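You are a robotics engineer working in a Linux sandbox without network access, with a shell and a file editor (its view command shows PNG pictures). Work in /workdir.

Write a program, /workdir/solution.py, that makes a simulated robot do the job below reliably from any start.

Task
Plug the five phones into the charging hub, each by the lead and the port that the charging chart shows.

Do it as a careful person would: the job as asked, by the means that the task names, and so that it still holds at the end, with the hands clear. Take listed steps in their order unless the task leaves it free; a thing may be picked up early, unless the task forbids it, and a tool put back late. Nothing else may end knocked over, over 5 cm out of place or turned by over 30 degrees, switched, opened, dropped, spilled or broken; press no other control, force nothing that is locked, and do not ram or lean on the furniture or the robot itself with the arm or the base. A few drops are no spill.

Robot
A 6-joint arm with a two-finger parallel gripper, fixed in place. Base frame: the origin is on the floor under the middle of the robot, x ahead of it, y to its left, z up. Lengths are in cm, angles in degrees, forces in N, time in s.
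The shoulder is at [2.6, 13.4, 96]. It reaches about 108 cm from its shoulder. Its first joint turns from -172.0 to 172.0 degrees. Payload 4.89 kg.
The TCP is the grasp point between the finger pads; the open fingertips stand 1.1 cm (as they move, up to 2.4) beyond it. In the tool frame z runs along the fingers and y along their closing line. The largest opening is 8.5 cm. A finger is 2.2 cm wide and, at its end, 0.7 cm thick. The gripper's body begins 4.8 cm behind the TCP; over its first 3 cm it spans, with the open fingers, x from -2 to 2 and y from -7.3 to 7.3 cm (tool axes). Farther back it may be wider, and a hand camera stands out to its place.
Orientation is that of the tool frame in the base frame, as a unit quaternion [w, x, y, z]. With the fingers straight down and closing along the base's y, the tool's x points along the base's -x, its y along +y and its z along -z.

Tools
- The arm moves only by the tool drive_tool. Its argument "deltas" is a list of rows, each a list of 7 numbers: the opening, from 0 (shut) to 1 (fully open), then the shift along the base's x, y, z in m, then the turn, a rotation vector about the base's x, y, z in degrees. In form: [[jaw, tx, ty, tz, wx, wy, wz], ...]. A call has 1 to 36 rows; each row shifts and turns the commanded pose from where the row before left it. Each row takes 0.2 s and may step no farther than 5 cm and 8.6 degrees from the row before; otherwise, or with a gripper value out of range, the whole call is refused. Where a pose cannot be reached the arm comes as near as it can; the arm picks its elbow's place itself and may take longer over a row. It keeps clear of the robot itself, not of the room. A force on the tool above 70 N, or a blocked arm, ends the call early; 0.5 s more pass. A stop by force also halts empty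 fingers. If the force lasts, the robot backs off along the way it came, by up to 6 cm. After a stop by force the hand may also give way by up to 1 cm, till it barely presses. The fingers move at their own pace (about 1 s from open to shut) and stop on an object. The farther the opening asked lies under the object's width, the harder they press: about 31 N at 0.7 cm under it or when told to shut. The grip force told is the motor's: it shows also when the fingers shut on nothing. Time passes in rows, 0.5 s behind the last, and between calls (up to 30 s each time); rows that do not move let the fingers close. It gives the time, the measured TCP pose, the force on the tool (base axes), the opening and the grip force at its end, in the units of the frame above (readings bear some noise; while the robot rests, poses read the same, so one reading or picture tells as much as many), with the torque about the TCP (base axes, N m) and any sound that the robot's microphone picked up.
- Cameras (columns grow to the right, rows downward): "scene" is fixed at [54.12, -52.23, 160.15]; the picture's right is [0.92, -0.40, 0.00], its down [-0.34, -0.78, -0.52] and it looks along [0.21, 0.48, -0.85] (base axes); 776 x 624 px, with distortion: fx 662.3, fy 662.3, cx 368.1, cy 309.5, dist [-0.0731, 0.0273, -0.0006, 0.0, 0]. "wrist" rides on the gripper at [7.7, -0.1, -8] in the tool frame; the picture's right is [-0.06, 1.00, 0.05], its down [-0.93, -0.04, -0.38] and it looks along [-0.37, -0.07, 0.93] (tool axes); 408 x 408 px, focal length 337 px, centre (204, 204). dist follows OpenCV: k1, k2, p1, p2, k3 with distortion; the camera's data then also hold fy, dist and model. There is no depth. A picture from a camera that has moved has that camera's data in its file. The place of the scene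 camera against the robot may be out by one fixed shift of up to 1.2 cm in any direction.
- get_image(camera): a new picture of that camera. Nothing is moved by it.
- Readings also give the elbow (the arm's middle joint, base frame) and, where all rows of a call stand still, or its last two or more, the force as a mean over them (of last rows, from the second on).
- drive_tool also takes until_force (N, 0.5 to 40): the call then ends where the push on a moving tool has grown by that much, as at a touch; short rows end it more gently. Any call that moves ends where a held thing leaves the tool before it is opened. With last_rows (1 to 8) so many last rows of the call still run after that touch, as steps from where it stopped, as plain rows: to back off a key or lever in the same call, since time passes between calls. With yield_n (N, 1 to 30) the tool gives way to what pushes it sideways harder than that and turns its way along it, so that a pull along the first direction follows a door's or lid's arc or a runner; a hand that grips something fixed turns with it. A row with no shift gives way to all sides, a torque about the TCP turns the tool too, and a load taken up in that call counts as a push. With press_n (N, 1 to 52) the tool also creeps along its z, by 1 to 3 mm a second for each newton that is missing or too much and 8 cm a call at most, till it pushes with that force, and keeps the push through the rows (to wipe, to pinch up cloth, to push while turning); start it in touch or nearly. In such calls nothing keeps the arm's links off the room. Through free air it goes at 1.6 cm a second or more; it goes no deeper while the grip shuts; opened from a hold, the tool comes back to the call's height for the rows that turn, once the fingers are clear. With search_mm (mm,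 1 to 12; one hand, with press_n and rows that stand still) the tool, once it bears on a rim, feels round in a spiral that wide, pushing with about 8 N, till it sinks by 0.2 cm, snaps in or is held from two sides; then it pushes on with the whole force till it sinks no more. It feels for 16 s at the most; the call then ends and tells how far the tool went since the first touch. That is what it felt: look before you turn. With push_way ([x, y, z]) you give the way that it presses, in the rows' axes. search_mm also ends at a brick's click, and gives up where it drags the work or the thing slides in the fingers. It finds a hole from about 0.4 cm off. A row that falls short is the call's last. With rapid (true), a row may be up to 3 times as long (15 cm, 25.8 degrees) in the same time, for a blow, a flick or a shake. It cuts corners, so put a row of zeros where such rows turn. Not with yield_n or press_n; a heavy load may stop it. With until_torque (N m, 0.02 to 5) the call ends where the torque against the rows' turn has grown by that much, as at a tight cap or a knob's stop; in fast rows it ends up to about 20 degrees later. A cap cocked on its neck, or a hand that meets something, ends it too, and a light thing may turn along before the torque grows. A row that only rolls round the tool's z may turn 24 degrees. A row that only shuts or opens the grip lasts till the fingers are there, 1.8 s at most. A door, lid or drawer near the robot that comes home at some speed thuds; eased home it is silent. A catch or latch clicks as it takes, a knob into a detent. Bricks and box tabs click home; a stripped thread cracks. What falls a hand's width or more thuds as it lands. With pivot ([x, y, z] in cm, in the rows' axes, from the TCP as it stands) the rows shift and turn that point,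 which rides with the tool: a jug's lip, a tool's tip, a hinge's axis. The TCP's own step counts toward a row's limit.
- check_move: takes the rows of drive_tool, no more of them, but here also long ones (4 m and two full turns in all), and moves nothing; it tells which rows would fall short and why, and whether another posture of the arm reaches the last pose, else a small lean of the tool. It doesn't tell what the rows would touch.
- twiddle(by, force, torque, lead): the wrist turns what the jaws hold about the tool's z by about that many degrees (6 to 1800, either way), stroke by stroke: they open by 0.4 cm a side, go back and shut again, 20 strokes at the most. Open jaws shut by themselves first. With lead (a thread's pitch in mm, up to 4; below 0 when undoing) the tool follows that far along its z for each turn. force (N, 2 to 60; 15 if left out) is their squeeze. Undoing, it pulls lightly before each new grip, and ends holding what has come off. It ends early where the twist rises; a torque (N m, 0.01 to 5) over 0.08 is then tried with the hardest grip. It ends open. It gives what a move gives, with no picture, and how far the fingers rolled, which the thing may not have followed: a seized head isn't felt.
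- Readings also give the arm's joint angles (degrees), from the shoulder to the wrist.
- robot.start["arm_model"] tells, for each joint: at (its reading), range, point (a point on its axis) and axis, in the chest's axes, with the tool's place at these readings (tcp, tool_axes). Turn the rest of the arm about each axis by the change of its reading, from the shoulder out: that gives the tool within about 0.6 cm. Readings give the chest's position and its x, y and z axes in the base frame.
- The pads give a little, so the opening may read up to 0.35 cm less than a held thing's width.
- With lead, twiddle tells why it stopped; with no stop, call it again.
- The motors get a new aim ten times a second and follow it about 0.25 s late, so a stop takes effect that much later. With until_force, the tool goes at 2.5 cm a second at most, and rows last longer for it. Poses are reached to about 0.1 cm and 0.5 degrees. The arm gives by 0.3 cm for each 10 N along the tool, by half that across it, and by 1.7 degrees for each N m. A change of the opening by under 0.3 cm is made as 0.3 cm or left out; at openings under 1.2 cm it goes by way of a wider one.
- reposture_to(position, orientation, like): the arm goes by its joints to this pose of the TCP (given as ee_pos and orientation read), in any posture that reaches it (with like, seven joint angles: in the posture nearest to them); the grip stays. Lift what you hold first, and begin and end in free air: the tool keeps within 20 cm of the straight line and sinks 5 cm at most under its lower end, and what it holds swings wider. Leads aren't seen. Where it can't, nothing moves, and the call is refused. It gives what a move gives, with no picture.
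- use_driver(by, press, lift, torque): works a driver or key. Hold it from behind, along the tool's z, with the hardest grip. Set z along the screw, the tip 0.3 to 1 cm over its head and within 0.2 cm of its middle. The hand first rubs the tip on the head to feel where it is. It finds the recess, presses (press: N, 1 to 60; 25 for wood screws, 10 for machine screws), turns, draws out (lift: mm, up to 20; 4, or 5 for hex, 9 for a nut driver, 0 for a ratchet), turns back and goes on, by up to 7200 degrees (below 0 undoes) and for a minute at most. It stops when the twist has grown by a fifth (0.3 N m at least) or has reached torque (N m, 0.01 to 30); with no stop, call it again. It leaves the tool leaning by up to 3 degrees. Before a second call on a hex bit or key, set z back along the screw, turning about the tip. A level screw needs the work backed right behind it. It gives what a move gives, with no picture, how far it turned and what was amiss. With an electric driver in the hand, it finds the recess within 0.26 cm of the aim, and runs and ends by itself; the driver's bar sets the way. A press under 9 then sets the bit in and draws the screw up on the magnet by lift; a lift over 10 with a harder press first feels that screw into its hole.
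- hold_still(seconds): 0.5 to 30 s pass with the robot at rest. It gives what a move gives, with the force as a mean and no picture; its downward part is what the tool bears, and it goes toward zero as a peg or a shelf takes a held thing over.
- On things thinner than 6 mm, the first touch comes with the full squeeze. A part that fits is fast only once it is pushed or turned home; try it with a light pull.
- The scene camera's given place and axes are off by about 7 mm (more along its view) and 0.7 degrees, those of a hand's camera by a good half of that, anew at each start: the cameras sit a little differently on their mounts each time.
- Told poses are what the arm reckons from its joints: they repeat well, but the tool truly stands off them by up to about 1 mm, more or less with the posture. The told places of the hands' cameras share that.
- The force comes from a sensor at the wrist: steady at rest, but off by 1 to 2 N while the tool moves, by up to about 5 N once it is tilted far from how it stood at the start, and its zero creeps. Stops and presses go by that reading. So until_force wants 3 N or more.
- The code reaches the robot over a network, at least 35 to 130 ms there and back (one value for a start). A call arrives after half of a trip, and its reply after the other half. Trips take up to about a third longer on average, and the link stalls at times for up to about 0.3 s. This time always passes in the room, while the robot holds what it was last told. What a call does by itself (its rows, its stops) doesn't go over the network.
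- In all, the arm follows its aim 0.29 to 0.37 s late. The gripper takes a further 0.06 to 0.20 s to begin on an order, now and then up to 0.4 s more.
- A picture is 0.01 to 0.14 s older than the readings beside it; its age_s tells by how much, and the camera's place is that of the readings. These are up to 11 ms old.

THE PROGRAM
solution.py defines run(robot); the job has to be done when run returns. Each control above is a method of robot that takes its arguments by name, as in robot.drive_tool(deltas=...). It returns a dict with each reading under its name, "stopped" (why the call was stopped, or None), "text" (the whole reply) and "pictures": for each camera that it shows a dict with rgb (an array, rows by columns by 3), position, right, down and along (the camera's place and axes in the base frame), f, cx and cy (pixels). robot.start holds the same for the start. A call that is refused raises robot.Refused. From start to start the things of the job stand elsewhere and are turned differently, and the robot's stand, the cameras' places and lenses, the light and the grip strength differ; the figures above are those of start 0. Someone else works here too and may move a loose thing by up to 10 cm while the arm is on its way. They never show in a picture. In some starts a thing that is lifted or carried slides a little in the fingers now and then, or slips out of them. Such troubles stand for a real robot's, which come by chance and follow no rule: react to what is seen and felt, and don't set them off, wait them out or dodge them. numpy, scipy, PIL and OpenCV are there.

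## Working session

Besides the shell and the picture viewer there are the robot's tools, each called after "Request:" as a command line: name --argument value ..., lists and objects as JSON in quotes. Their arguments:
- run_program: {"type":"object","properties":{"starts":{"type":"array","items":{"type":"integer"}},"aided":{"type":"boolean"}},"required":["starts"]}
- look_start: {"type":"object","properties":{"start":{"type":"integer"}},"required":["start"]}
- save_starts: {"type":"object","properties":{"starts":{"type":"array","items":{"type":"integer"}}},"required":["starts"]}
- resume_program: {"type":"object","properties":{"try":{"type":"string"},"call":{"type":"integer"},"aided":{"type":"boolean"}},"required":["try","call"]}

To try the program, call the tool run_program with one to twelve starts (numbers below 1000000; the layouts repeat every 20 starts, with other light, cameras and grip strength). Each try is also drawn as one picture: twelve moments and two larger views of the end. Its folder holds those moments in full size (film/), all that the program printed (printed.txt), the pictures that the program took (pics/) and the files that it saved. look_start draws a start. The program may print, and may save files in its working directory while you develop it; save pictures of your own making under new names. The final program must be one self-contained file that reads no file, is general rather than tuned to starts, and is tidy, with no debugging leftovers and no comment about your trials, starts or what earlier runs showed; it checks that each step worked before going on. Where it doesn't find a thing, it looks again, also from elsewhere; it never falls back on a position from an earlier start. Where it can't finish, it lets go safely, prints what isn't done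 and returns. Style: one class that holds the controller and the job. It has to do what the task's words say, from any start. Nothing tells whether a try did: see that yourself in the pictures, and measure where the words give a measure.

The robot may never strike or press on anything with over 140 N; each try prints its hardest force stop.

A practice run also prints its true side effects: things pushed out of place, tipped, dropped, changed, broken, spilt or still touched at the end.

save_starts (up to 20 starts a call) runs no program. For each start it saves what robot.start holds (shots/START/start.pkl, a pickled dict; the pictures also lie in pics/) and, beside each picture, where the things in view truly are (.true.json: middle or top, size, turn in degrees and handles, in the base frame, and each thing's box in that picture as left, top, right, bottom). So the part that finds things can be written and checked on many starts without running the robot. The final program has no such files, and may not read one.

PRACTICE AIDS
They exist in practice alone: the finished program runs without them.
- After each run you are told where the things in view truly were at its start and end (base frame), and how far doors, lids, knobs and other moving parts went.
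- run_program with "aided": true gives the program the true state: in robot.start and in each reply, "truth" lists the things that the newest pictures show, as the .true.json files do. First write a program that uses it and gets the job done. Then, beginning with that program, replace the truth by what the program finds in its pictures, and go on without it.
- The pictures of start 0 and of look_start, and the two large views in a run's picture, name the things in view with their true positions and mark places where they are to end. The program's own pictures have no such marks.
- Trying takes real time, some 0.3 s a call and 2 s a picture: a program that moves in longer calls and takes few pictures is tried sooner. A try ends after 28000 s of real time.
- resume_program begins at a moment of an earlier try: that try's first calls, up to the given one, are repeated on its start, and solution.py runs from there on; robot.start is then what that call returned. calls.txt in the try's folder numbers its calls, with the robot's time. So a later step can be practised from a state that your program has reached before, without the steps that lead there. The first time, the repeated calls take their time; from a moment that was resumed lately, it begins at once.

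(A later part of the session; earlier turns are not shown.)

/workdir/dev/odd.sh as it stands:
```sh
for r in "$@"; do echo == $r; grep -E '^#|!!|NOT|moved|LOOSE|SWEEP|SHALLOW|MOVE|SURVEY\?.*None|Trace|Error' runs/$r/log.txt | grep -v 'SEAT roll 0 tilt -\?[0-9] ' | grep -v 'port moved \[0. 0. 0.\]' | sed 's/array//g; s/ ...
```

Request:
run_program --starts '[10011,11001,11002,11003,11006,11007,11011,11012,11014,11015,11017,11023]' --aided true

```text
start 10011: the program ran to its end; ended at 999 s after 830 calls; force stops 0; side effects: none; picture: runs/070_start10011/film.png
truly, at the start (base frame, cm): red lead middle [65.6, -8.6, 73.5]; wide red plug middle [77.1, -1.9, 73.6], turned -76.0 degrees; small red plug middle [78.6, -8.4, 73.5], turned -74.0 degrees; green lead middle [64.3, 22.6, 73.3]; wide green plug middle [78.3, 20.6, 73.6], turned -97.0 degrees; small green plug middle [74.1, 16.6, 73.5], turned -100.0 degrees; grey lead middle [69.6, -36.3, 73.3]; wide grey plug middle [78.7, -28.0, 73.6], turned -110.0 degrees; small grey plug middle [84.4, -40.2, 73.5], turned -80.0 degrees; black lead middle [61.0, -9.1, 73.5]; wide black plug middle [72.9, -14.9, 73.7], turned -130.0 degrees; small black plug middle [68.4, -19.8, 73.5], turned -128.0 degrees; orange lead middle [71.0, 37.9, 73.3]; wide orange plug middle [84.1, 31.3, 73.6], turned -165.0 degrees; small orange plug middle [73.6, 26.6, 73.5], turned -169.0 degrees
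truly, at the end (base frame, cm): red lead middle [71.6, -3.9, 74.7]; wide red plug middle [82.9, 6.5, 77.3], turned -89.0 degrees; small red plug middle [83.1, -14.5, 77.6], turned -89.0 degrees; green lead middle [72.3, 13.3, 76.4]; wide green plug middle [83.0, 3.0, 77.4], turned -89.0 degrees; grey lead middle [73.7, -16.6, 75.2]; wide grey plug middle [83.0, -0.5, 77.3], turned -88.0 degrees; small grey plug middle [83.3, -32.6, 77.6], turned -90.0 degrees; black lead middle [73.3, 2.4, 75.2]; wide black plug middle [83.1, -4.0, 77.3], turned -89.0 degrees; small black plug middle [82.7, 13.5, 77.7], turned -89.0 degrees; orange lead middle [71.4, -17.7, 75.0]; wide orange plug middle [83.1, -7.5, 77.3], turned -89.0 degrees; small orange plug middle [83.2, -23.5, 77.6], turned -90.0 degrees; purple phone middle [92.4, -14.3, 77.6], turned -89.0 degrees; yellow phone middle [92.0, 13.6, 77.6], turned -89.0 degrees
seated 10 steps 13

start 11001: the program ran to its end; ended at 963 s after 746 calls; force stops 0; side effects: none; picture: runs/070_start11001/film.png
truly, at the start (base frame, cm): red lead middle [52.6, -23.9, 73.2]; wide red plug middle [61.3, -16.6, 73.5], turned -59.0 degrees; small red plug middle [65.3, -17.7, 73.4], turned -56.0 degrees; green lead middle [59.2, -0.1, 73.2]; wide green plug middle [73.2, 0.3, 73.5], turned -73.0 degrees; small green plug middle [69.5, -5.1, 73.4], turned -116.0 degrees; grey lead middle [53.4, -37.0, 73.2]; wide grey plug middle [65.7, -35.3, 73.5], turned -78.0 degrees; small grey plug middle [64.8, -43.3, 73.4], turned -133.0 degrees; black lead middle [51.8, -33.6, 73.3]; wide black plug middle [60.0, -27.6, 73.5], turned -95.0 degrees; small black plug middle [64.6, -27.5, 73.4], turned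 -50.0 degrees; orange lead middle [49.5, 12.1, 73.2]; wide orange plug middle [64.2, 18.3, 73.5], turned -72.0 degrees; small orange plug middle [59.3, 5.5, 73.4], turned -90.0 degrees; yellow phone middle [83.3, 1.4, 77.4], turned -95.0 degrees
truly, at the end (base frame, cm): red lead middle [61.4, -14.0, 74.7]; wide red plug middle [73.6, -5.0, 77.2], turned -94.0 degrees; small red plug middle [72.0, -26.2, 77.3], turned -96.0 degrees; green lead middle [64.4, -0.8, 74.7]; wide green plug middle [73.3, -8.5, 77.2], turned -94.0 degrees; grey lead middle [62.3, -26.8, 75.0]; wide grey plug middle [73.0, -12.0, 77.2], turned -94.0 degrees; small grey plug middle [70.5, -43.6, 77.3], turned -96.0 degrees; black lead middle [62.9, -4.7, 76.5]; wide black plug middle [72.7, -15.4, 77.2], turned -95.0 degrees; small black plug middle [74.4, 2.1, 77.4], turned 85.0 degrees; orange lead middle [59.7, -25.7, 75.0]; wide orange plug middle [72.3, -18.9, 77.2], turned -94.0 degrees; small orange plug middle [71.3, -34.9, 77.4], turned -95.0 degrees; yellow phone middle [83.3, 1.4, 77.4], turned -95.0 degrees; purple phone middle [80.9, -27.0, 77.4], turned -95.0 degrees
seated 10 steps 10

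start 11002: the program ran to its end; ended at 1092 s after 850 calls; force stops 0; side effects: none; picture: runs/070_start11002/film.png
truly, at the start (base frame, cm): red lead middle [64.9, -14.5, 73.4]; wide red plug middle [77.8, -11.6, 73.6], turned -92.0 degrees; small red plug middle [77.5, -18.2, 73.6], turned -92.0 degrees; green lead middle [58.2, -12.3, 73.5]; wide green plug middle [65.5, -0.7, 73.6], turned -68.0 degrees; small green plug middle [65.8, -5.2, 73.6], turned -6.0 degrees; grey lead middle [61.5, -32.4, 73.4]; wide grey plug middle [74.9, -26.2, 73.6], turned -86.0 degrees; small grey plug middle [73.2, -37.1, 73.6], turned -78.0 degrees; black lead middle [55.8, -23.0, 73.4]; wide black plug middle [67.4, -16.7, 73.6], turned -82.0 degrees; small black plug middle [67.7, -20.8, 73.6], turned -52.0 degrees; orange lead middle [66.9, 14.8, 73.4]; wide orange plug middle [80.7, 8.9, 73.6], turned -115.0 degrees; small orange plug middle [70.9, 3.3, 73.6], turned -144.0 degrees
truly, at the end (base frame, cm): red lead middle [70.7, -14.3, 74.6]; wide red plug middle [82.0, -4.2, 77.3], turned -89.0 degrees; small red plug middle [82.1, -25.1, 77.6], turned -90.0 degrees; green lead middle [72.8, -1.1, 74.9]; wide green plug middle [81.9, -7.7, 77.3], turned -89.0 degrees; small green plug middle [81.6, 11.8, 77.7], turned -89.0 degrees; grey lead middle [72.9, -27.0, 75.1]; wide grey plug middle [82.1, -11.2, 77.3], turned -89.0 degrees; small grey plug middle [82.3, -43.3, 77.7], turned -90.0 degrees; black lead middle [71.6, -6.5, 75.4]; wide black plug middle [82.1, -14.7, 77.3], turned -89.0 degrees; small black plug middle [81.7, 2.8, 77.7], turned -89.0 degrees; orange lead middle [70.2, -25.6, 75.0]; wide orange plug middle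 [82.2, -18.2, 77.4], turned -89.0 degrees; small orange plug middle [82.2, -34.2, 77.7], turned -89.0 degrees; purple phone middle [91.4, -25.0, 77.7], turned -89.0 degrees
seated 10 steps 11

start 11003: the program ran to its end; ended at 1375 s after 1037 calls; force stops 0; side effects: none; picture: runs/070_start11003/film.png
truly, at the start (base frame, cm): red lead middle [47.6, 1.3, 72.5]; wide red plug middle [60.3, 6.0, 72.8], turned -101.0 degrees; small red plug middle [59.7, -0.5, 72.7], turned -80.0 degrees; green lead middle [52.1, 19.8, 72.7]; wide green plug middle [66.7, 18.4, 72.8], turned -124.0 degrees; small green plug middle [60.6, 11.6, 72.7], turned -108.0 degrees; grey lead middle [56.5, -17.6, 72.7]; wide grey plug middle [69.4, -20.4, 72.8], turned -111.0 degrees; small grey plug middle [66.5, -25.9, 72.7], turned -117.0 degrees; black lead middle [57.8, -14.4, 72.7]; wide black plug middle [69.0, -7.0, 72.8], turned -69.0 degrees; small black plug middle [70.7, -13.4, 72.7], turned -72.0 degrees; orange lead middle [52.8, 24.0, 72.6]; wide orange plug middle [62.3, 32.2, 72.8], turned -24.0 degrees; small orange plug middle [63.0, 25.4, 72.7], turned -113.0 degrees; purple phone middle [80.5, -7.6, 76.8], turned -85.0 degrees
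truly, at the end (base frame, cm): red lead middle [59.2, 0.9, 74.0]; wide red plug middle [69.8, 12.6, 76.5], turned -85.0 degrees; small red plug middle [71.3, -8.3, 76.8], turned -87.0 degrees; green lead middle [57.7, 18.2, 75.7]; wide green plug middle [70.0, 9.1, 76.5], turned -86.0 degrees; small green plug middle [68.4, 28.6, 76.8], turned 95.0 degrees; grey lead middle [62.1, -10.8, 74.3]; wide grey plug middle [70.3, 5.6, 76.5], turned -85.0 degrees; small grey plug middle [72.8, -26.3, 76.8], turned -86.0 degrees; black lead middle [59.7, 11.3, 74.1]; wide black plug middle [70.6, 2.1, 76.5], turned -83.0 degrees; small black plug middle [69.1, 19.6, 76.8], turned -86.0 degrees; orange lead middle [59.4, -9.8, 74.3]; wide orange plug middle [70.9, -1.4, 76.6], turned -85.0 degrees; small orange plug middle [72.1, -17.3, 76.8], turned -86.0 degrees; yellow phone middle [78.3, 20.3, 76.8], turned -85.0 degrees
seated 10 steps 15

start 11006: the program ran to its end; ended at 1092 s after 948 calls; force stops 0; side effects: none; picture: runs/070_start11006/film.png
truly, at the start (base frame, cm): red lead middle [66.3, -16.0, 73.7]; wide red plug middle [77.8, -9.4, 73.9], turned -74.0 degrees; small red plug middle [79.2, -15.8, 73.8], turned -74.0 degrees; green lead middle [68.3, -4.8, 73.6]; wide green plug middle [78.0, -1.8, 73.9], turned -111.0 degrees; small green plug middle [82.8, -7.0, 73.8], turned -99.0 degrees; grey lead middle [63.6, -39.9, 73.6]; wide grey plug middle [77.4, -36.1, 73.9], turned -102.0 degrees; small grey plug middle [74.0, -48.6, 73.8], turned -87.0 degrees; black lead middle [58.1, -23.6, 73.7]; wide black plug middle [71.0, -22.1, 73.9], turned -98.0 degrees; small black plug middle [70.4, -28.5, 73.8], turned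 -98.0 degrees; orange lead middle [66.9, 13.8, 73.6]; wide orange plug middle [77.1, 20.2, 73.9], turned -92.0 degrees; small orange plug middle [80.8, 11.7, 73.8], turned -100.0 degrees; charger middle [62.7, -55.5, 74.2], turned -101.0 degrees
truly, at the end (base frame, cm): red lead middle [73.9, -14.2, 74.9]; wide red plug middle [85.9, -4.3, 77.6], turned -95.0 degrees; small red plug middle [84.5, -25.9, 77.6], turned -97.0 degrees; green lead middle [76.3, 2.4, 76.2]; wide green plug middle [85.6, -7.8, 77.6], turned -96.0 degrees; small green plug middle [87.9, 11.3, 77.5], turned -95.0 degrees; grey lead middle [74.7, -25.6, 75.4]; wide grey plug middle [85.2, -11.3, 77.6], turned -95.0 degrees; small grey plug middle [83.0, -42.5, 77.6], turned -96.0 degrees; black lead middle [75.8, -6.8, 75.0]; wide black plug middle [84.9, -14.8, 77.6], turned -95.0 degrees; small black plug middle [87.2, 2.9, 77.6], turned -96.0 degrees; orange lead middle [72.2, -24.8, 75.3]; wide orange plug middle [84.5, -18.3, 77.6], turned -94.0 degrees; small orange plug middle [83.7, -34.2, 77.6], turned -95.0 degrees; yellow phone middle [95.7, 2.2, 77.6], turned -95.0 degrees
seated 10 steps 13

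start 11007: the program ran to its end; ended at 1115 s after 891 calls; force stops 0; side effects: none; picture: runs/070_start11007/film.png
truly, at the start (base frame, cm): red lead middle [60.9, -2.8, 73.1]; wide red plug middle [75.6, -0.4, 73.3], turned -92.0 degrees; small red plug middle [70.5, -3.1, 73.3], turned -63.0 degrees; green lead middle [55.3, 10.8, 73.3]; wide green plug middle [69.8, 12.9, 73.3], turned -85.0 degrees; small green plug middle [64.5, 2.4, 73.3], turned -115.0 degrees; grey lead middle [62.4, -30.2, 73.1]; wide grey plug middle [74.9, -25.2, 73.3], turned -84.0 degrees; small grey plug middle [75.1, -32.5, 73.3], turned -76.0 degrees; black lead middle [54.5, -19.2, 73.2]; wide black plug middle [66.0, -16.1, 73.3], turned -43.0 degrees; small black plug middle [64.6, -13.0, 73.3], turned -34.0 degrees; orange lead middle [61.8, 19.1, 73.4]; wide orange plug middle [68.0, 22.7, 73.3], turned -134.0 degrees; small orange plug middle [73.9, 26.0, 73.4], turned -90.0 degrees
truly, at the end (base frame, cm): red lead middle [66.7, -4.5, 74.4]; wide red plug middle [79.1, 5.1, 77.1], turned -96.0 degrees; small red plug middle [77.1, -16.2, 77.1], turned -96.0 degrees; green lead middle [70.4, 12.9, 74.6]; wide green plug middle [78.7, 1.6, 77.1], turned 83.0 degrees; small green plug middle [81.2, 20.8, 77.2], turned 84.0 degrees; grey lead middle [67.3, -16.4, 74.8]; wide grey plug middle [78.3, -1.9, 77.1], turned -96.0 degrees; small grey plug middle [75.2, -33.3, 77.2], turned -97.0 degrees; black lead middle [69.0, 6.5, 76.5]; wide black plug middle [77.8, -5.3, 77.2], turned -96.0 degrees; small black plug middle [80.2, 12.2, 77.2], turned 84.0 degrees; orange lead middle [65.1, -17.8, 74.7]; wide orange plug middle [77.4,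 -8.8, 77.1], turned -96.0 degrees; small orange plug middle [76.1, -24.7, 77.2], turned -97.0 degrees; purple phone middle [85.9, -17.2, 77.2], turned -96.0 degrees
seated 10 steps 13

start 11011: the program ran to its end; ended at 934 s after 780 calls; force stops 0; side effects: none; picture: runs/070_start11011/film.png
truly, at the start (base frame, cm): red lead middle [65.6, -8.6, 73.5]; wide red plug middle [77.1, -1.9, 73.6], turned -76.0 degrees; small red plug middle [78.6, -8.4, 73.5], turned -74.0 degrees; green lead middle [64.3, 22.6, 73.3]; wide green plug middle [78.3, 20.6, 73.6], turned -97.0 degrees; small green plug middle [74.1, 16.6, 73.5], turned -100.0 degrees; grey lead middle [69.6, -36.3, 73.3]; wide grey plug middle [78.7, -28.0, 73.6], turned -110.0 degrees; small grey plug middle [84.4, -40.2, 73.5], turned -80.0 degrees; black lead middle [61.0, -9.1, 73.5]; wide black plug middle [72.9, -14.9, 73.7], turned -130.0 degrees; small black plug middle [68.4, -19.8, 73.5], turned -128.0 degrees; orange lead middle [71.0, 37.9, 73.3]; wide orange plug middle [84.1, 31.3, 73.6], turned -165.0 degrees; small orange plug middle [73.6, 26.6, 73.5], turned -169.0 degrees
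truly, at the end (base frame, cm): red lead middle [71.5, -3.8, 74.7]; wide red plug middle [82.9, 6.5, 77.3], turned -89.0 degrees; small red plug middle [83.1, -14.4, 77.6], turned -90.0 degrees; green lead middle [72.7, 13.2, 76.5]; wide green plug middle [83.0, 3.0, 77.3], turned -89.0 degrees; small green plug middle [82.6, 22.5, 77.7], turned 91.0 degrees; grey lead middle [73.7, -16.6, 75.2]; wide grey plug middle [83.0, -0.5, 77.3], turned -89.0 degrees; small grey plug middle [83.3, -32.6, 77.6], turned -89.0 degrees; black lead middle [73.5, 1.3, 75.0]; wide black plug middle [83.1, -4.0, 77.3], turned -89.0 degrees; small black plug middle [82.7, 13.5, 77.6], turned -89.0 degrees; orange lead middle [71.4, -17.7, 75.0]; wide orange plug middle [83.1, -7.5, 77.3], turned -89.0 degrees; small orange plug middle [83.2, -23.5, 77.6], turned -90.0 degrees; yellow phone middle [92.0, 13.6, 77.6], turned -89.0 degrees
seated 10 steps 11

start 11012: the program ran to its end; ended at 1144 s after 934 calls; force stops 0; side effects: none; picture: runs/070_start11012/film.png
truly, at the start (base frame, cm): red lead middle [62.2, 11.8, 73.3]; wide red plug middle [74.7, 9.2, 73.3], turned -153.0 degrees; small red plug middle [72.0, 7.5, 73.3], turned -89.0 degrees; green lead middle [61.4, 19.9, 73.2]; wide green plug middle [75.3, 26.7, 73.3], turned -77.0 degrees; small green plug middle [71.7, 18.5, 73.3], turned -75.0 degrees; grey lead middle [74.1, -16.4, 73.1]; wide grey plug middle [85.6, -20.4, 73.3], turned -149.0 degrees; small grey plug middle [84.4, -24.0, 73.3], turned -105.0 degrees; black lead middle [73.8, -5.4, 73.1]; wide black plug middle [84.6, -7.3, 73.3], turned -145.0 degrees; small black plug middle [85.9, -12.2, 73.3], turned -110.0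 degrees; orange lead middle [65.8, 34.2, 73.1]; wide orange plug middle [76.5, 36.5, 73.3], turned -102.0 degrees; small orange plug middle [79.8, 34.2, 73.3], turned -73.0 degrees
truly, at the end (base frame, cm): red lead middle [73.7, 6.7, 74.4]; wide red plug middle [83.3, 19.6, 77.1], turned -83.0 degrees; small red plug middle [86.4, -1.7, 77.0], turned -85.0 degrees; green lead middle [76.2, 28.7, 75.9]; wide green plug middle [83.7, 16.2, 77.1], turned 96.0 degrees; small green plug middle [82.0, 35.3, 77.0], turned 97.0 degrees; grey lead middle [76.9, -4.0, 74.8]; wide grey plug middle [84.1, 12.7, 77.1], turned -83.0 degrees; small grey plug middle [88.5, -18.4, 77.1], turned -83.0 degrees; black lead middle [73.5, 15.5, 74.4]; wide black plug middle [84.5, 9.2, 77.1], turned -83.0 degrees; small black plug middle [83.0, 27.0, 77.1], turned -83.0 degrees; orange lead middle [74.2, -3.3, 74.7]; wide orange plug middle [84.9, 5.7, 77.1], turned -83.0 degrees; small orange plug middle [87.5, -10.1, 77.1], turned -83.0 degrees; yellow phone middle [91.5, 28.0, 77.1], turned -83.0 degrees
seated 10 steps 12

start 11014: the program ran to its end; ended at 1030 s after 845 calls; force stops 0; side effects: none; picture: runs/070_start11014/film.png
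truly, at the start (base frame, cm): red lead middle [54.1, -6.6, 72.9]; wide red plug middle [66.7, -10.5, 73.0], turned -140.0 degrees; small red plug middle [60.2, -19.1, 73.0], turned -110.0 degrees; green lead middle [61.7, 1.5, 72.8]; wide green plug middle [75.7, -0.3, 73.0], turned -126.0 degrees; grey lead middle [45.3, -28.5, 72.7]; wide grey plug middle [55.8, -23.7, 73.0], turned -129.0 degrees; small grey plug middle [58.8, -35.0, 73.0], turned -99.0 degrees; black lead middle [60.5, -34.2, 72.8]; wide black plug middle [71.6, -27.0, 73.0], turned -71.0 degrees; small black plug middle [73.6, -33.2, 73.0], turned -71.0 degrees; orange lead middle [50.2, 2.6, 72.9]; charger middle [55.0, -64.3, 73.3], turned -104.0 degrees
truly, at the end (base frame, cm): red lead middle [64.9, -13.7, 74.3]; wide red plug middle [76.9, -5.0, 76.8], turned -92.0 degrees; small red plug middle [75.6, -25.7, 77.1], turned -93.0 degrees; green lead middle [70.5, 4.5, 74.4]; wide green plug middle [76.7, -8.4, 76.8], turned -93.0 degrees; small green plug middle [77.3, 11.1, 77.1], turned -93.0 degrees; grey lead middle [66.4, -27.6, 74.6]; wide grey plug middle [76.6, -12.0, 76.8], turned -92.0 degrees; small grey plug middle [74.8, -44.1, 77.1], turned -93.0 degrees; black lead middle [65.3, -5.4, 75.8]; wide black plug middle [76.4, -15.4, 76.8], turned -93.0 degrees; small black plug middle [76.9, 2.0, 77.1], turned 87.0 degrees; orange lead middle [63.7, -25.9, 74.6]; wide orange plug middle [76.2, -18.9, 76.8], turned -92.0 degrees; small orange plug middle [75.2, -34.9, 77.1], turned -93.0 degrees; purple phone middle [85.1, -26.2, 77.1], turned -93.0 degrees
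seated 10 steps 11

start 11015: the program ran to its end; ended at 1108 s after 851 calls; force stops 0; side effects: none; picture: runs/070_start11015/film.png
truly, at the start (base frame, cm): red lead middle [55.4, 3.9, 72.8]; wide red plug middle [67.3, 9.9, 73.0], turned -69.0 degrees; small red plug middle [68.5, 1.7, 73.0], turned -83.0 degrees; green lead middle [52.0, 13.0, 72.8]; small green plug middle [65.6, 17.2, 73.0], turned -51.0 degrees; grey lead middle [58.7, -24.3, 72.9]; wide grey plug middle [68.5, -23.7, 73.1], turned -60.0 degrees; small grey plug middle [71.3, -28.0, 73.0], turned -87.0 degrees; black lead middle [48.2, -6.7, 72.9]; small black plug middle [60.7, -3.6, 73.0], turned -98.0 degrees; orange lead middle [53.7, 40.6, 72.8]; wide orange plug middle [67.0, 34.2, 73.0], turned -102.0 degrees; small orange plug middle [60.0, 34.2, 73.0], turned -78.0 degrees; charger middle [51.9, -50.8, 73.4], turned -33.0 degrees; boxed phone middle [69.4, -37.0, 73.5], turned -50.0 degrees; blue mailer left inner wall middle [57.6, -57.0, 72.7], turned to -0.0 degrees (shut 90.0, open 0.0)
truly, at the end (base frame, cm): red lead middle [58.7, 5.0, 74.2]; wide red plug middle [69.1, 16.5, 76.8], turned -85.0 degrees; small red plug middle [71.1, -4.6, 76.9], turned -85.0 degrees; green lead middle [58.6, 22.6, 76.0]; wide green plug middle [69.4, 13.0, 76.8], turned -85.0 degrees; small green plug middle [67.8, 32.3, 76.9], turned 95.0 degrees; grey lead middle [61.8, -6.4, 75.2]; wide grey plug middle [69.7, 9.5, 76.8], turned -84.0 degrees; small grey plug middle [72.7, -22.1, 77.0], turned -85.0 degrees; black lead middle [59.8, 10.5, 74.8]; wide black plug middle [70.0, 6.0, 76.8], turned -85.0 degrees; small black plug middle [68.6,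 23.6, 77.0], turned -85.0 degrees; orange lead middle [59.2, -5.6, 74.3]; wide orange plug middle [70.3, 2.6, 76.8], turned -84.0 degrees; small orange plug middle [71.9, -13.4, 76.9], turned -85.0 degrees; purple phone middle [80.1, -3.8, 77.0], turned -85.0 degrees
truly, parts that move: blue mailer left inner wall turns from 90 (shut) to 0 (open) degrees: -0 at the start, -0 to -0 on the way, -0 at the end
seated 10 steps 12

start 11017: the program ran to its end; ended at 1288 s after 1042 calls; force stops 0; side effects: none; picture: runs/070_start11017/film.png
truly, at the start (base frame, cm): red lead middle [66.9, -1.0, 73.9]; wide red plug middle [78.0, 1.9, 74.2], turned -121.0 degrees; small red plug middle [79.9, -4.3, 74.1], turned -69.0 degrees; green lead middle [72.5, 6.5, 74.1]; wide green plug middle [78.2, 15.4, 74.2], turned -74.0 degrees; small green plug middle [86.9, 12.0, 74.1], turned -66.0 degrees; grey lead middle [60.6, -21.9, 73.9]; wide grey plug middle [66.4, -10.4, 74.2], turned -2.0 degrees; small grey plug middle [70.2, -16.7, 74.3], turned -86.0 degrees; black lead middle [72.2, -15.5, 74.0]; wide black plug middle [82.1, -6.7, 74.2], turned -63.0 degrees; small black plug middle [85.0, -12.6, 74.1], turned -63.0 degrees; orange lead middle [70.3, 32.3, 73.9]; wide orange plug middle [80.7, 25.3, 74.2], turned -148.0 degrees; small orange plug middle [75.8, 20.4, 74.1], turned -171.0 degrees
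truly, at the end (base frame, cm): red lead middle [77.9, 4.1, 75.3]; wide red plug middle [89.0, 14.1, 77.9], turned -86.0 degrees; small red plug middle [89.6, -6.7, 78.3], turned -88.0 degrees; green lead middle [78.8, 19.6, 76.0]; wide green plug middle [89.1, 10.8, 77.9], turned -92.0 degrees; small green plug middle [87.9, 30.0, 78.3], turned -82.0 degrees; grey lead middle [81.1, -9.6, 75.4]; wide grey plug middle [89.3, 7.1, 77.9], turned -87.0 degrees; small grey plug middle [90.3, -25.0, 78.4], turned -90.0 degrees; black lead middle [79.4, 12.1, 76.9]; wide black plug middle [89.4, 3.6, 77.9], turned -87.0 degrees; small black plug middle [88.4, 21.0, 78.3], turned 92.0 degrees; orange lead middle [77.7, -8.3, 75.6]; wide orange plug middle [89.6, 0.1, 77.9], turned -87.0 degrees; small orange plug middle [90.0, -15.8, 78.3], turned -88.0 degrees; purple phone middle [99.0, -6.2, 78.3], turned -88.0 degrees
seated 10 steps 14

start 11023: the program ran to its end; ended at 1078 s after 877 calls; force stops 0; side effects: none; picture: runs/070_start11023/film.png
truly, at the start (base frame, cm): red lead middle [47.6, 1.3, 72.5]; wide red plug middle [60.3, 6.0, 72.8], turned -101.0 degrees; small red plug middle [59.7, -0.5, 72.7], turned -80.0 degrees; green lead middle [52.1, 19.8, 72.7]; wide green plug middle [66.7, 18.4, 72.8], turned -124.0 degrees; small green plug middle [60.6, 11.6, 72.7], turned -108.0 degrees; grey lead middle [56.5, -17.6, 72.7]; wide grey plug middle [69.4, -20.4, 72.8], turned -111.0 degrees; small grey plug middle [66.4, -25.9, 72.7], turned -117.0 degrees; black lead middle [57.8, -14.4, 72.7]; wide black plug middle [69.0, -7.0, 72.8], turned -69.0 degrees; small black plug middle [70.7, -13.4, 72.7], turned -72.0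 degrees; orange lead middle [52.9, 23.9, 72.6]; wide orange plug middle [62.4, 32.1, 72.8], turned -24.0 degrees; small orange plug middle [63.0, 25.4, 72.7], turned -113.0 degrees; yellow phone middle [78.3, 20.2, 76.8], turned -85.0 degrees
truly, at the end (base frame, cm): red lead middle [59.0, 1.5, 74.3]; wide red plug middle [69.7, 12.6, 76.5], turned -85.0 degrees; small red plug middle [71.3, -8.3, 76.9], turned -86.0 degrees; green lead middle [58.2, 18.5, 74.0]; wide green plug middle [70.1, 9.1, 76.5], turned -86.0 degrees; small green plug middle [68.4, 28.6, 76.8], turned -86.0 degrees; grey lead middle [62.2, -11.2, 74.2]; wide grey plug middle [70.3, 5.6, 76.5], turned -85.0 degrees; small grey plug middle [72.8, -26.3, 76.8], turned -87.0 degrees; black lead middle [58.9, 10.8, 74.4]; wide black plug middle [70.6, 2.1, 76.5], turned -85.0 degrees; small black plug middle [69.1, 19.6, 76.8], turned -86.0 degrees; orange lead middle [59.4, -9.6, 74.2]; wide orange plug middle [70.9, -1.4, 76.5], turned -85.0 degrees; small orange plug middle [72.0, -17.3, 76.8], turned -86.0 degrees; purple phone middle [80.6, -7.6, 76.8], turned -85.0 degrees
seated 10 steps 14
```

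```bash
cd /workdir && cp -r src src_v70 && wc -l src/* && cat build.sh && sh dev/odd.sh 070_start11017 070_start11003 070_start11023 2>&1 | head -150
```

```text
   52 src/00_head.py
  101 src/10_geometry.py
  193 src/20_station.py
  227 src/30_plugs.py
  114 src/40_clutter.py
  176 src/50_motion.py
   87 src/60_setup.py
  136 src/70_job.py
  509 src/75_handling.py
   10 src/90_run.py
 1605 total
#!/bin/bash
# usage: build.sh [dev tail file]
cd /workdir; cat src/*.py $1 > solution.py; python3 -m py_compile solution.py; wc -l solution.py
== 070_start11017
#1 green ; 
#2 t=195 call=175 green 
 !!TOPPLE h -48 1.4
 NOT SEATED

#3 t=269 call=235 green 
 fit z 0.69 [30. 4. -7.] sup 0.80 sw -0.14  shift -0.20 skew -179 pitch 0 open 2.05 cost 4.0 LOOSE
 MOVE False 281 [76.43, -26.51, 76.45] [0.0, -0.3, 0.5] None row 10: the force on the tool changed by as much as was asked; t
 !!TOPPLE h 90.0 1.0
 NOT SEATED

#4 t=372 call=309 green 
 !!SEAT roll 6 tilt -0 raised 0.01 [ 2.44 0.07 -5.91]

#5 t=441 call=367 orange PARK
 fit z 0.41 [-57. -3. -4.] sup 0.80 sw -0.02  shift -0.20 skew 0 pitch 0 open 2.50 cost 1.9 SWEEP
 fit z 0.43 [-81. 0. 2.] sup 0.75 sw 0.03  shift -0.90 skew 0 pitch 0 open 2.05 cost 2.5 SWEEP
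 NOT SEATED

#6 t=561 call=453 black 
 MOVE False 458 [85.45, 0.31, 85.6] [0.0, 0.2, 0.2] None 
#7 black ; #8 red ; #9 red ; #10 grey ; #11 grey ; 
#12 t=1092 call=864 orange 
 !!SEAT roll 0 tilt -10 raised 0.00 [ 2.4 9.97 -0.22]

== 070_start11003

#1 t=79 call=88 black 
 moved wide grey plug 18.6 90
 moved small grey plug 27.8 81

#2 t=189 call=162 grey PARK
 NOT SEATED

#3 t=326 call=262 black 
 fit z 0.31 [73. -2. -4.] sup 0.75 sw 0.00  shift -0.20 skew 0 pitch 0 open 2.05 cost 3.7 SWEEP
 !!BACK 3.3

#4 t=398 call=322 green PARK
 fit z 0.47 [-34. -0. 1.] sup 0.87 sw -0.03  shift 0.60 skew 40 pitch 0 open 4.87 cost 4.7 LOOSE
 NOT SEATED

#5 t=510 call=401 red 
 !! held -86.0 [ 0.26 -0.04 -2.54] 107 to home [-1.54 -0. -0.5 ]
 !! after -85.0 [-0.71 0.04 -2.51] 106 to home [-2.33 0.06 -0.5 ]
 MOVE False 463 [57.12, 11.62, 75.72] [-0.5, -2.1, 2.6] None row 9: the force on the tool changed by as much as was asked; th
 NOT SEATED

#6 t=640 call=490 red 
 fit z 0.59 [ 9. -7. -2.] sup 0.91 sw -0.00  shift -0.04 skew 0 pitch 0 open 2.50 cost 3.4 SHALLOW SWEEP
#7 red ; 
#8 t=830 call=635 grey 
 !! held -85.0 [ 0.19 0.02 -1.81] 79 to home [-1.58 0.08 0.31]
#9 grey ; #10 orange ; #11 orange ; #12 green ; 
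== 070_start11023

#1 t=79 call=91 black 
 !! held -86.0 [ 0.12 0.07 -2.17] 99 to home [-1.69 0.13 -0.04]
 moved wide grey plug 11.7 81
 moved small grey plug 21.1 89
#2 black ; 
#3 t=247 call=220 red PARK
 fit z 0.44 [-8. -4. 6.] sup 0.90 sw -0.03  shift 0.00 skew 0 pitch 0 open 2.15 cost 2.4 SWEEP
 !!BACK 1.5
 NOT SEATED

#4 t=355 call=303 grey 
 fit z 0.55 [-71. -8. 3.] sup 0.82 sw -0.03  shift -0.05 skew 40 pitch 25 open 4.87 cost 5.9 LOOSE
 fit z 0.25 [-26. -0. 6.] sup 0.81 sw 0.01  shift -0.20 skew 0 pitch 0 open 2.05 cost 3.0 SWEEP
#5 grey ; #6 orange ; #7 orange ; 
#8 t=712 call=580 green 
 fit z 0.45 [-32. -1. 2.] sup 0.88 sw -0.05  shift -3.46 skew 5 pitch 0 open 1.25 cost 7.1 LOOSE SWEEP
#9 green ; 
#10 t=890 call=725 red 
 !! held -86.0 [ 0.14 0.05 -2.2 ] 97 to home [-1.87 0.07 0.06]
```

```bash
cd /workdir && cat src/00_head.py src/10_geometry.py src/20_station.py
```

```text
"""Plugs five phones into a charging hub, by the leads and ports that the chart shows.

Lengths are in cm, angles in degrees, forces in N, all in the robot's base frame.
A pose of the tool is a position and a turn (yaw, pitch, roll); with no turn the
fingers point down and the hand camera looks ahead from behind them.
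"""
import functools
import itertools
from types import SimpleNamespace as Record

import cv2
import numpy as np
from scipy import ndimage
from scipy.optimize import least_squares, linear_sum_assignment
from scipy.spatial.transform import Rotation

COUNT = 5
MOST_TRIES = 7              # at any one plug
UP = np.array([0.0, 0.0, 1.0])
FINGERS_DOWN = np.diag([-1.0, 1.0, -1.0])

MOST_ROWS = 36              # in one call
FULL_OPENING = 8.5
FINGER_REACH = 2.4          # from the TCP to the fingertips, at small openings
CARRY_HEIGHT = 9.9          # of the TCP over the table, with a plug
CLEAR_HEIGHT = 11.4         # and with empty fingers
FINGER_HALF_WIDTH = 1.1
FINGER_THICKNESS = 0.7
# Two edges of a finger and its links: half width, distance from the pad, height over the tip.
FINGER_EDGES = ([(1.1, 0.7, 0), (1.1, 1.4, 1), (1.35, 1.5, 3.3), (1.35, 3.2, 4.7), (1.35, 4.1, 7), (1.35, 5.3, 8.8)],
                [(1.1, 0, 0), (1.1, 0, 3.8), (1.95, 1.9, 4.1), (2, 1.5, 9)])

HOLES = {"hub": (1.3, 0.54), "phone": (0.94, 0.36)}
RIM = 0.09                  # the bright edging of a port
PORT_HEIGHT = 4.2           # of the hub's ports over its foot
SURROUNDS = {"hub": (2.6, 2.9), "phone": (4.3, 0.6)}      # casing beside and over a port

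# Length, width and height of a plug's parts, by the kind of port that it fits.
BODIES = {"hub": np.array([2.55, 1.7, 0.9]), "phone": np.array([2.45, 1.25, 0.76])}
TIPS = {"hub": np.array([0.95, 1.25, 0.48]), "phone": np.array([0.7, 0.85, 0.3])}
SLEEVE = np.array([0.9, 0.6, 0.6])
CORD_WIDTH, CORD_LENGTH = 0.37, 45.0
FAINTEST_TINT = 6           # in grey levels, for a pale lead to stand out from a picture's grain
PUSHES = {"hub": 22, "phone": 13}           # the first force tried to seat a plug
HARDEST_PUSH = 40
SIDE_PLAY = {"hub": 0.35, "phone": 0.7}     # more than a plug in a port can give way sideways
# Offsets (left, up) at which a plug's tip feels for its port.
PROBES = ((0, 0), (0, 0.12), (0, -0.12), (0, 0.24), (0.1, 0.05), (-0.1, 0.05), (0, -0.24), (0, 0.38))
# How a hanging lead is laid down: the way still to go along its course, and the held plug's height there.
DESCENT = ((51, 57), (48, 48), (36, 40), (24, 30), (12, 19), (4, 11), (0, 8))
STRIP_DEPTH = 27            # leads are laid no farther than this in front of the row
SIDE_ROOM = 12              # the hand goes no farther than this past the row's outermost ports


# ---------------------------------------------------------------- geometry

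def changed(record, **fields):
    return Record(**{**vars(record), **fields})


def heading(yaw):
    return np.stack([np.cos(np.radians(yaw)), np.sin(np.radians(yaw)), np.zeros(np.shape(yaw))], -1)


def bearing(vector):
    return float(np.degrees(np.arctan2(vector[1], vector[0])))


def wrap(angle):
    return (angle + 180.0) % 360.0 - 180.0


def axes_of(turn):
    """Columns ahead, left and up for a turn; a positive pitch raises the nose."""
    return Rotation.from_euler("ZXY", [turn[0], turn[2], -turn[1]], degrees=True).as_matrix()


def turn_of(axes):
    yaw, roll, dip = Rotation.from_matrix(axes).as_euler("ZXY", degrees=True)
    return np.array([yaw, -dip, roll])


def steps(half, step):
    return np.arange(-round(half / step), round(half / step) + 1) * step


def lattice(origin, along, us, across, vs):
    """Points of a plane, with `us` along the columns and `vs` down the rows."""
    return origin + us[None, :, None] * along + vs[:, None, None] * across


def project(view, points):
    local = (np.asarray(points) - view.position) @ view.axes.T
    return local[..., :2] / np.maximum(local[..., 2:], 0.5) * view.focal + view.centre


def ray(view, pixels):
    flat = (np.asarray(pixels, float) - view.centre) / view.focal
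    way = np.concatenate([flat, np.ones(flat.shape[:-1] + (1,))], -1) @ view.axes
    return way / np.linalg.norm(way, axis=-1, keepdims=True)


def on_level(view, pixels, height):
    way = ray(view, pixels)
    return view.position + way * (height - view.position[2]) / np.minimum(way[..., 2:], -1e-3)


def triangulate(sightings):
    """The point nearest to the rays of (view, pixel) pairs, and its largest miss."""
    across = [np.eye(3) - np.outer(ray(v, px), ray(v, px)) for v, px in sightings]
    places = [view.position for view, _ in sightings]
    point = np.linalg.lstsq(sum(across), sum(a @ p for a, p in zip(across, places)), rcond=None)[0]
    return point, max(np.linalg.norm(a @ (point - p)) for a, p in zip(across, places))


def sample(view, points, image=None):
    """An image of the view (its colours if left out) at a 2-D array of points."""
    pixels = project(view, points).astype(np.float32)
    return cv2.remap(view.rgb if image is None else image, pixels[..., 0], pixels[..., 1],
                     cv2.INTER_LINEAR, borderMode=cv2.BORDER_REPLICATE)


def in_sight(view, points):
    pixels = np.rint(project(view, points)).astype(int)
    rows, columns = view.clear.shape
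    return view.clear[np.clip(pixels[..., 1], 0, rows - 1), np.clip(pixels[..., 0], 0, columns - 1)]


def remounted(view, error):
    """The view with its camera shifted and turned by six numbers in its own axes."""
    return changed(view, position=view.position + error[:3] @ view.axes,
                   axes=Rotation.from_rotvec(error[3:]).as_matrix() @ view.axes)


def vertex(before, at, after):
    """Offset of the top of a parabola through three equally spaced values."""
    return np.clip(0.5 * (before - after) / np.minimum(before - 2 * at + after, -1e-9), -1, 1)


def disc(radius):
    return cv2.getStructuringElement(cv2.MORPH_ELLIPSE, (2 * int(radius) + 1,) * 2)


def peaks(scores, least, apart):
    """Rows and columns of the local maxima over `least`."""
    return np.argwhere((scores > least) & (scores >= ndimage.maximum_filter(scores, apart)))


def chroma(rgb):
    """A colour's hue and saturation as a complex number, of length 0 to 1."""
    rgb = np.asarray(rgb, np.float32)
    red, green, blue = rgb[..., 0], rgb[..., 1], rgb[..., 2]
    return (red - (green + blue) / 2 + 0.866j * (green - blue)) / np.maximum(rgb.max(-1), 1e-3)


# ---------------------------------------------------------------- phones, ports and chart

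def colour_patches(view):
    """Broad patches of one strong colour that lie wholly in the picture."""
    smooth = cv2.GaussianBlur(view.rgb, (0, 0), 1.0)
    tint = chroma(smooth / np.percentile(smooth[view.clear], 70, axis=0))
    strong = (np.abs(tint) > 0.17) & (smooth.max(-1) > 35)
    inner = cv2.erode(view.clear.astype(np.uint8), disc(1)) > 0
    patches = []
    for hue in np.exp(1j * np.radians(np.arange(0, 360, 10))):
        band = ndimage.binary_fill_holes(strong & (np.abs(np.angle(tint / hue, deg=True)) < 22))
        labels, _ = ndimage.label(cv2.morphologyEx(band.astype(np.uint8), cv2.MORPH_OPEN, disc(4)))
        for label in np.flatnonzero(np.bincount(labels.ravel())[1:] > 300) + 1:
            inside = labels == label
            if inner[inside].all() and abs(np.angle(tint[inside].mean() / hue, deg=True)) < 7:
                outline = cv2.convexHull(np.argwhere(inside)[:, ::-1].astype(np.float32))[:, 0]
                moments = cv2.moments(outline)
                patches.append(Record(view=view, outline=outline, tint=tint[inside].mean(),
                                      middle=np.array([moments["m10"], moments["m01"]]) / moments["m00"]))
    return patches


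def as_phone(patch, level):
    """The middle, length and crosswise direction of a patch if it has a phone's size at that level, else None."""
    outline = on_level(patch.view, patch.outline, level)[:, :2].astype(np.float32)
    centre, sides, angle = cv2.minAreaRect(outline)
    if 5.5 < min(sides) < 9.5 and 13 < max(sides) < 19.5:
        return Record(middle=np.array([*centre, level]), length=max(sides) - 1.5,
                      across=heading(angle + 90 * (sides[0] > sides[1])))
    return None


def rough_phones(views):
    """The coloured phones, on the level at which views from two places agree on them."""
    patches, levels, phones = sum(map(colour_patches, views), []), [], []
    for one, other in itertools.combinations(patches, 2):
        if (np.linalg.norm(one.view.position - other.view.position) > 8
                and abs(np.angle(one.tint / other.tint, deg=True)) < 15):
            middle, miss = triangulate([(one.view, one.middle), (other.view, other.middle)])
            if miss < 0.8 and as_phone(one, middle[2]) and as_phone(other, middle[2]):
                levels.append(middle[2])
    for patch in patches if levels else []:
        phone = as_phone(patch, np.median(levels))
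        if phone and all(np.linalg.norm(phone.middle - known.middle) > 6 for known in phones):
            phones.append(phone)
    return phones


def phone_row(phones):
    """The most phones, three at least, that lie side by side in one line; or None."""
    for count in range(min(len(phones), COUNT), 2, -1):
        for row in itertools.combinations(phones, count):
            middles = np.array([phone.middle for phone in row])
            offsets = (middles - middles.mean(0))[:, :2]
            along, aside = np.linalg.svd(offsets)[2]
            if (np.ptp(offsets @ along) < 70 and np.abs(offsets @ aside).max() < 2
                    and all(abs(phone.across[:2] @ along) > 0.96 for phone in row)):
                return Record(middles=middles, along=along, length=np.median([phone.length for phone in row]))
    return None


def port_scores(view, kind, middle, left, half_width, half_height, step):
    """How well a dark hole in a bright rim explains the picture at points of an upright plane."""
    width, height = HOLES[kind]
    us, vs = steps(width / 2 + 0.3, step), steps(height / 2 + 0.19, step)
    outside = np.maximum(np.abs(us)[None] - width / 2, np.abs(vs)[:, None] - height / 2)
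    hole, whole = (1 - np.tanh(outside / 0.07)) / 2, (1 - np.tanh((outside - RIM) / 0.07)) / 2
    parts = np.stack([np.ones(hole.size), hole.ravel(), whole.ravel()], 1)
    patterns = np.vstack([np.linalg.qr(parts)[0].T[1:], np.linalg.pinv(parts)[1]])
    points = lattice(middle, left, steps(half_width + us[-1], step), UP, steps(half_height + vs[-1], step))
    colours = cv2.GaussianBlur(sample(view, points), (0, 0), 0.035 / step).astype(float)
    first, second, darker = (cv2.filter2D(colours, -1, pattern.reshape(hole.shape)) for pattern in patterns)
    spread = cv2.blur(colours ** 2, hole.shape[::-1]) - cv2.blur(colours, hole.shape[::-1]) ** 2
    scores = (first ** 2 + second ** 2).sum(-1) / (hole.size * (spread.sum(-1) + 2))
    seen = cv2.erode(in_sight(view, points).astype(np.uint8), np.ones(hole.shape, np.uint8))
    inner = np.s_[len(vs) // 2:-(len(vs) // 2), len(us) // 2:-(len(us) // 2)]
    return (scores * seen * (darker.sum(-1) < 0))[inner], points[inner]


def sight_port(views, kind, guess, left, slack):
    """(view, pixel) pairs for the port near a guessed place, and how well they fit."""
    sightings, fits, step = [], [], 0.025
    for view in views:
        if not in_sight(view, guess):
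            continue
        scores, points = port_scores(view, kind, guess, left, slack, slack, step)
        row, column = np.add(np.unravel_index(scores[1:-1, 1:-1].argmax(), scores[1:-1, 1:-1].shape), 1)
        if scores[row, column] > 0.55 and scores[row - 1:row + 2, column - 1:column + 2].min() > 0:
            shift = vertex(*scores[row, column - 1:column + 2]) * left + vertex(*scores[row - 1:row + 2, column]) * UP
            sightings.append((view, project(view, points[row, column] + step * shift)))
            fits.append(scores[row, column])
    return sightings, sum(fits)


def find_ports(views, kind, middle, left, half_width, half_height):
    """Places near an upright plane at which several views agree on a port, best first."""
    ahead, spots, guesses, ports = np.cross(left, UP), [], [], []
    for view in views:
        scores, points = port_scores(view, kind, middle, left, half_width, half_height, 0.05)
        spots += [(view, project(view, points[row, column])) for row, column in peaks(scores, 0.35, 15)]
    for pair in itertools.combinations(spots, 2):
        point, miss = triangulate(pair)
        if (miss < 0.12 and abs((point - middle) @ ahead) < 3.5
                and all(np.linalg.norm(point - known) > 0.4 for known in guesses)):
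            guesses.append(point)
    for guess in guesses:
        sightings, fit = sight_port(views, kind, guess, left, 0.3)
        if len(sightings) > 1:
            point, miss = triangulate(sightings)
            if miss < 0.12 and all(np.linalg.norm(point - known) > 0.5 for _, known in ports):
                ports.append((fit, point))
    return [point for _, point in sorted(ports, key=lambda port: -port[0])]


def even_row(ports, left):
    """Five evenly spaced ports on one level, from left to right, or None."""
    for chosen in itertools.combinations(ports[:9], COUNT):
        row = np.array(sorted(chosen, key=lambda point: -point @ left))
        gaps = np.diff(row, axis=0)
        if np.abs(gaps - gaps.mean(0)).max() < 0.4 and abs(gaps[:, 2].mean()) < 0.2:
            return row
    return None


def fit_mount(sightings, ports):
    """The hand camera's mounting error and the ports' places that explain all sightings."""
    def misfit(values):
        places = values[6:].reshape(-1, 3)
        misses = [project(remounted(view, values[:6]), place) - pixel
                  for place, seen in zip(places, sightings) for view, pixel in seen]
        return np.concatenate(misses + [values[:3] * 0.7, values[3:6] * 30])
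    fit = least_squares(misfit, np.concatenate([np.zeros(6), np.ravel(ports)]), loss="soft_l1", f_scale=0.5)
    return fit.x[:6], fit.x[6:].reshape(-1, 3), float(np.abs(fit.fun[:-6]).mean())


def chart_rows(view, middle, left):
    """(bar colour, phone colour) of the chart's rows from the top, against its paper; or None."""
    back = axes_of((bearing(left) - 90, 60, 0))[:, 0]
    points = lattice(middle, -left, steps(24, 0.1), -back, steps(18, 0.1))
    picture, seen = sample(view, points), in_sight(view, points)
    paper = cv2.morphologyEx(cv2.GaussianBlur(picture, (0, 0), 1.2), cv2.MORPH_CLOSE, np.ones((21, 1), np.uint8))
    inked = (((picture + 1) / (paper + 1)).min(-1) < 0.84) & seen
    thick, long = cv2.erode(inked.astype(np.uint8), disc(1)), np.zeros(inked.shape, np.uint8)
    for rise in range(-5, 6):
        stroke = cv2.line(np.zeros((11, 51), np.uint8), (0, 5 - rise), (50, 5 + rise), 1)
        long |= cv2.morphologyEx(thick, cv2.MORPH_OPEN, stroke | stroke[::-1, ::-1])
    labels, _ = ndimage.label(long)
    bars = []
    for label, (rows, columns) in enumerate(ndimage.find_objects(labels), 1):
        where = np.argwhere(labels == label)
        length = columns.stop - columns.start
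        if 90 < length < 260 and len(where) / length < 12:
            bars.append(Record(line=np.polyfit(where[:, 1], where[:, 0], 1), first=columns.start,
                               last=columns.stop, row=(rows.start + rows.stop) / 2))
    for chosen in itertools.combinations(sorted(bars, key=lambda bar: bar.row), COUNT):
        gaps = np.diff([bar.row for bar in chosen])
        if gaps.min() > 20 and np.ptp(gaps) < 0.3 * gaps.mean() and np.ptp([bar.last for bar in chosen]) < 60:
            rows = [chart_row(picture, seen, bar, gaps.mean()) for bar in chosen]
            if all(rows):
                return rows
    return None


def chart_row(picture, seen, bar, pitch):
    """The colours of one bar of the chart and of the phone drawn at its right end."""
    columns = np.arange((bar.first + bar.last) // 2, bar.last + int(pitch), dtype=np.float32)
    offsets = np.arange(-int(0.3 * pitch), int(0.3 * pitch) + 1)
    rows = (np.polyval(bar.line, columns)[None] + offsets[:, None]).astype(np.float32)
    strip = cv2.remap(picture, np.tile(columns, (len(offsets), 1)), rows, cv2.INTER_LINEAR)
    level = len(offsets) // 2
    paper = np.percentile(strip[:level // 2].reshape(-1, 3), 75, axis=0)
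    strip = strip / paper
    colour = np.median(strip[level - 1:level + 2, :20].reshape(-1, 3), axis=0)
    line = strip[level - 1:level + 2].mean(0)
    edges = np.flatnonzero(np.linalg.norm(line[4:] - line[:-4], axis=1) > 0.2)
    if not len(edges):
        return None
    first, last = edges[0] + 4 + int(0.14 * pitch), edges[0] + 4 + int(0.42 * pitch)
    if last >= len(columns) or columns[last] >= seen.shape[1] or not seen[int(rows[level, last]), int(columns[last])]:
        return None
    return colour, np.median(strip[level // 3:level + 1, first:last].reshape(-1, 3), axis=0)


def pair_colours(wanted, present):
    """For each wanted colour the index of its match, and the worst difference in tint."""
    def tint(colours):
        values = chroma(np.array(colours))
        return values / np.maximum(np.abs(values), 0.35)
    difference = np.abs(tint(wanted)[:, None] - tint(present)[None])
    rows, columns = linear_sum_assignment(difference)
    return columns, difference[rows, columns].max()
```

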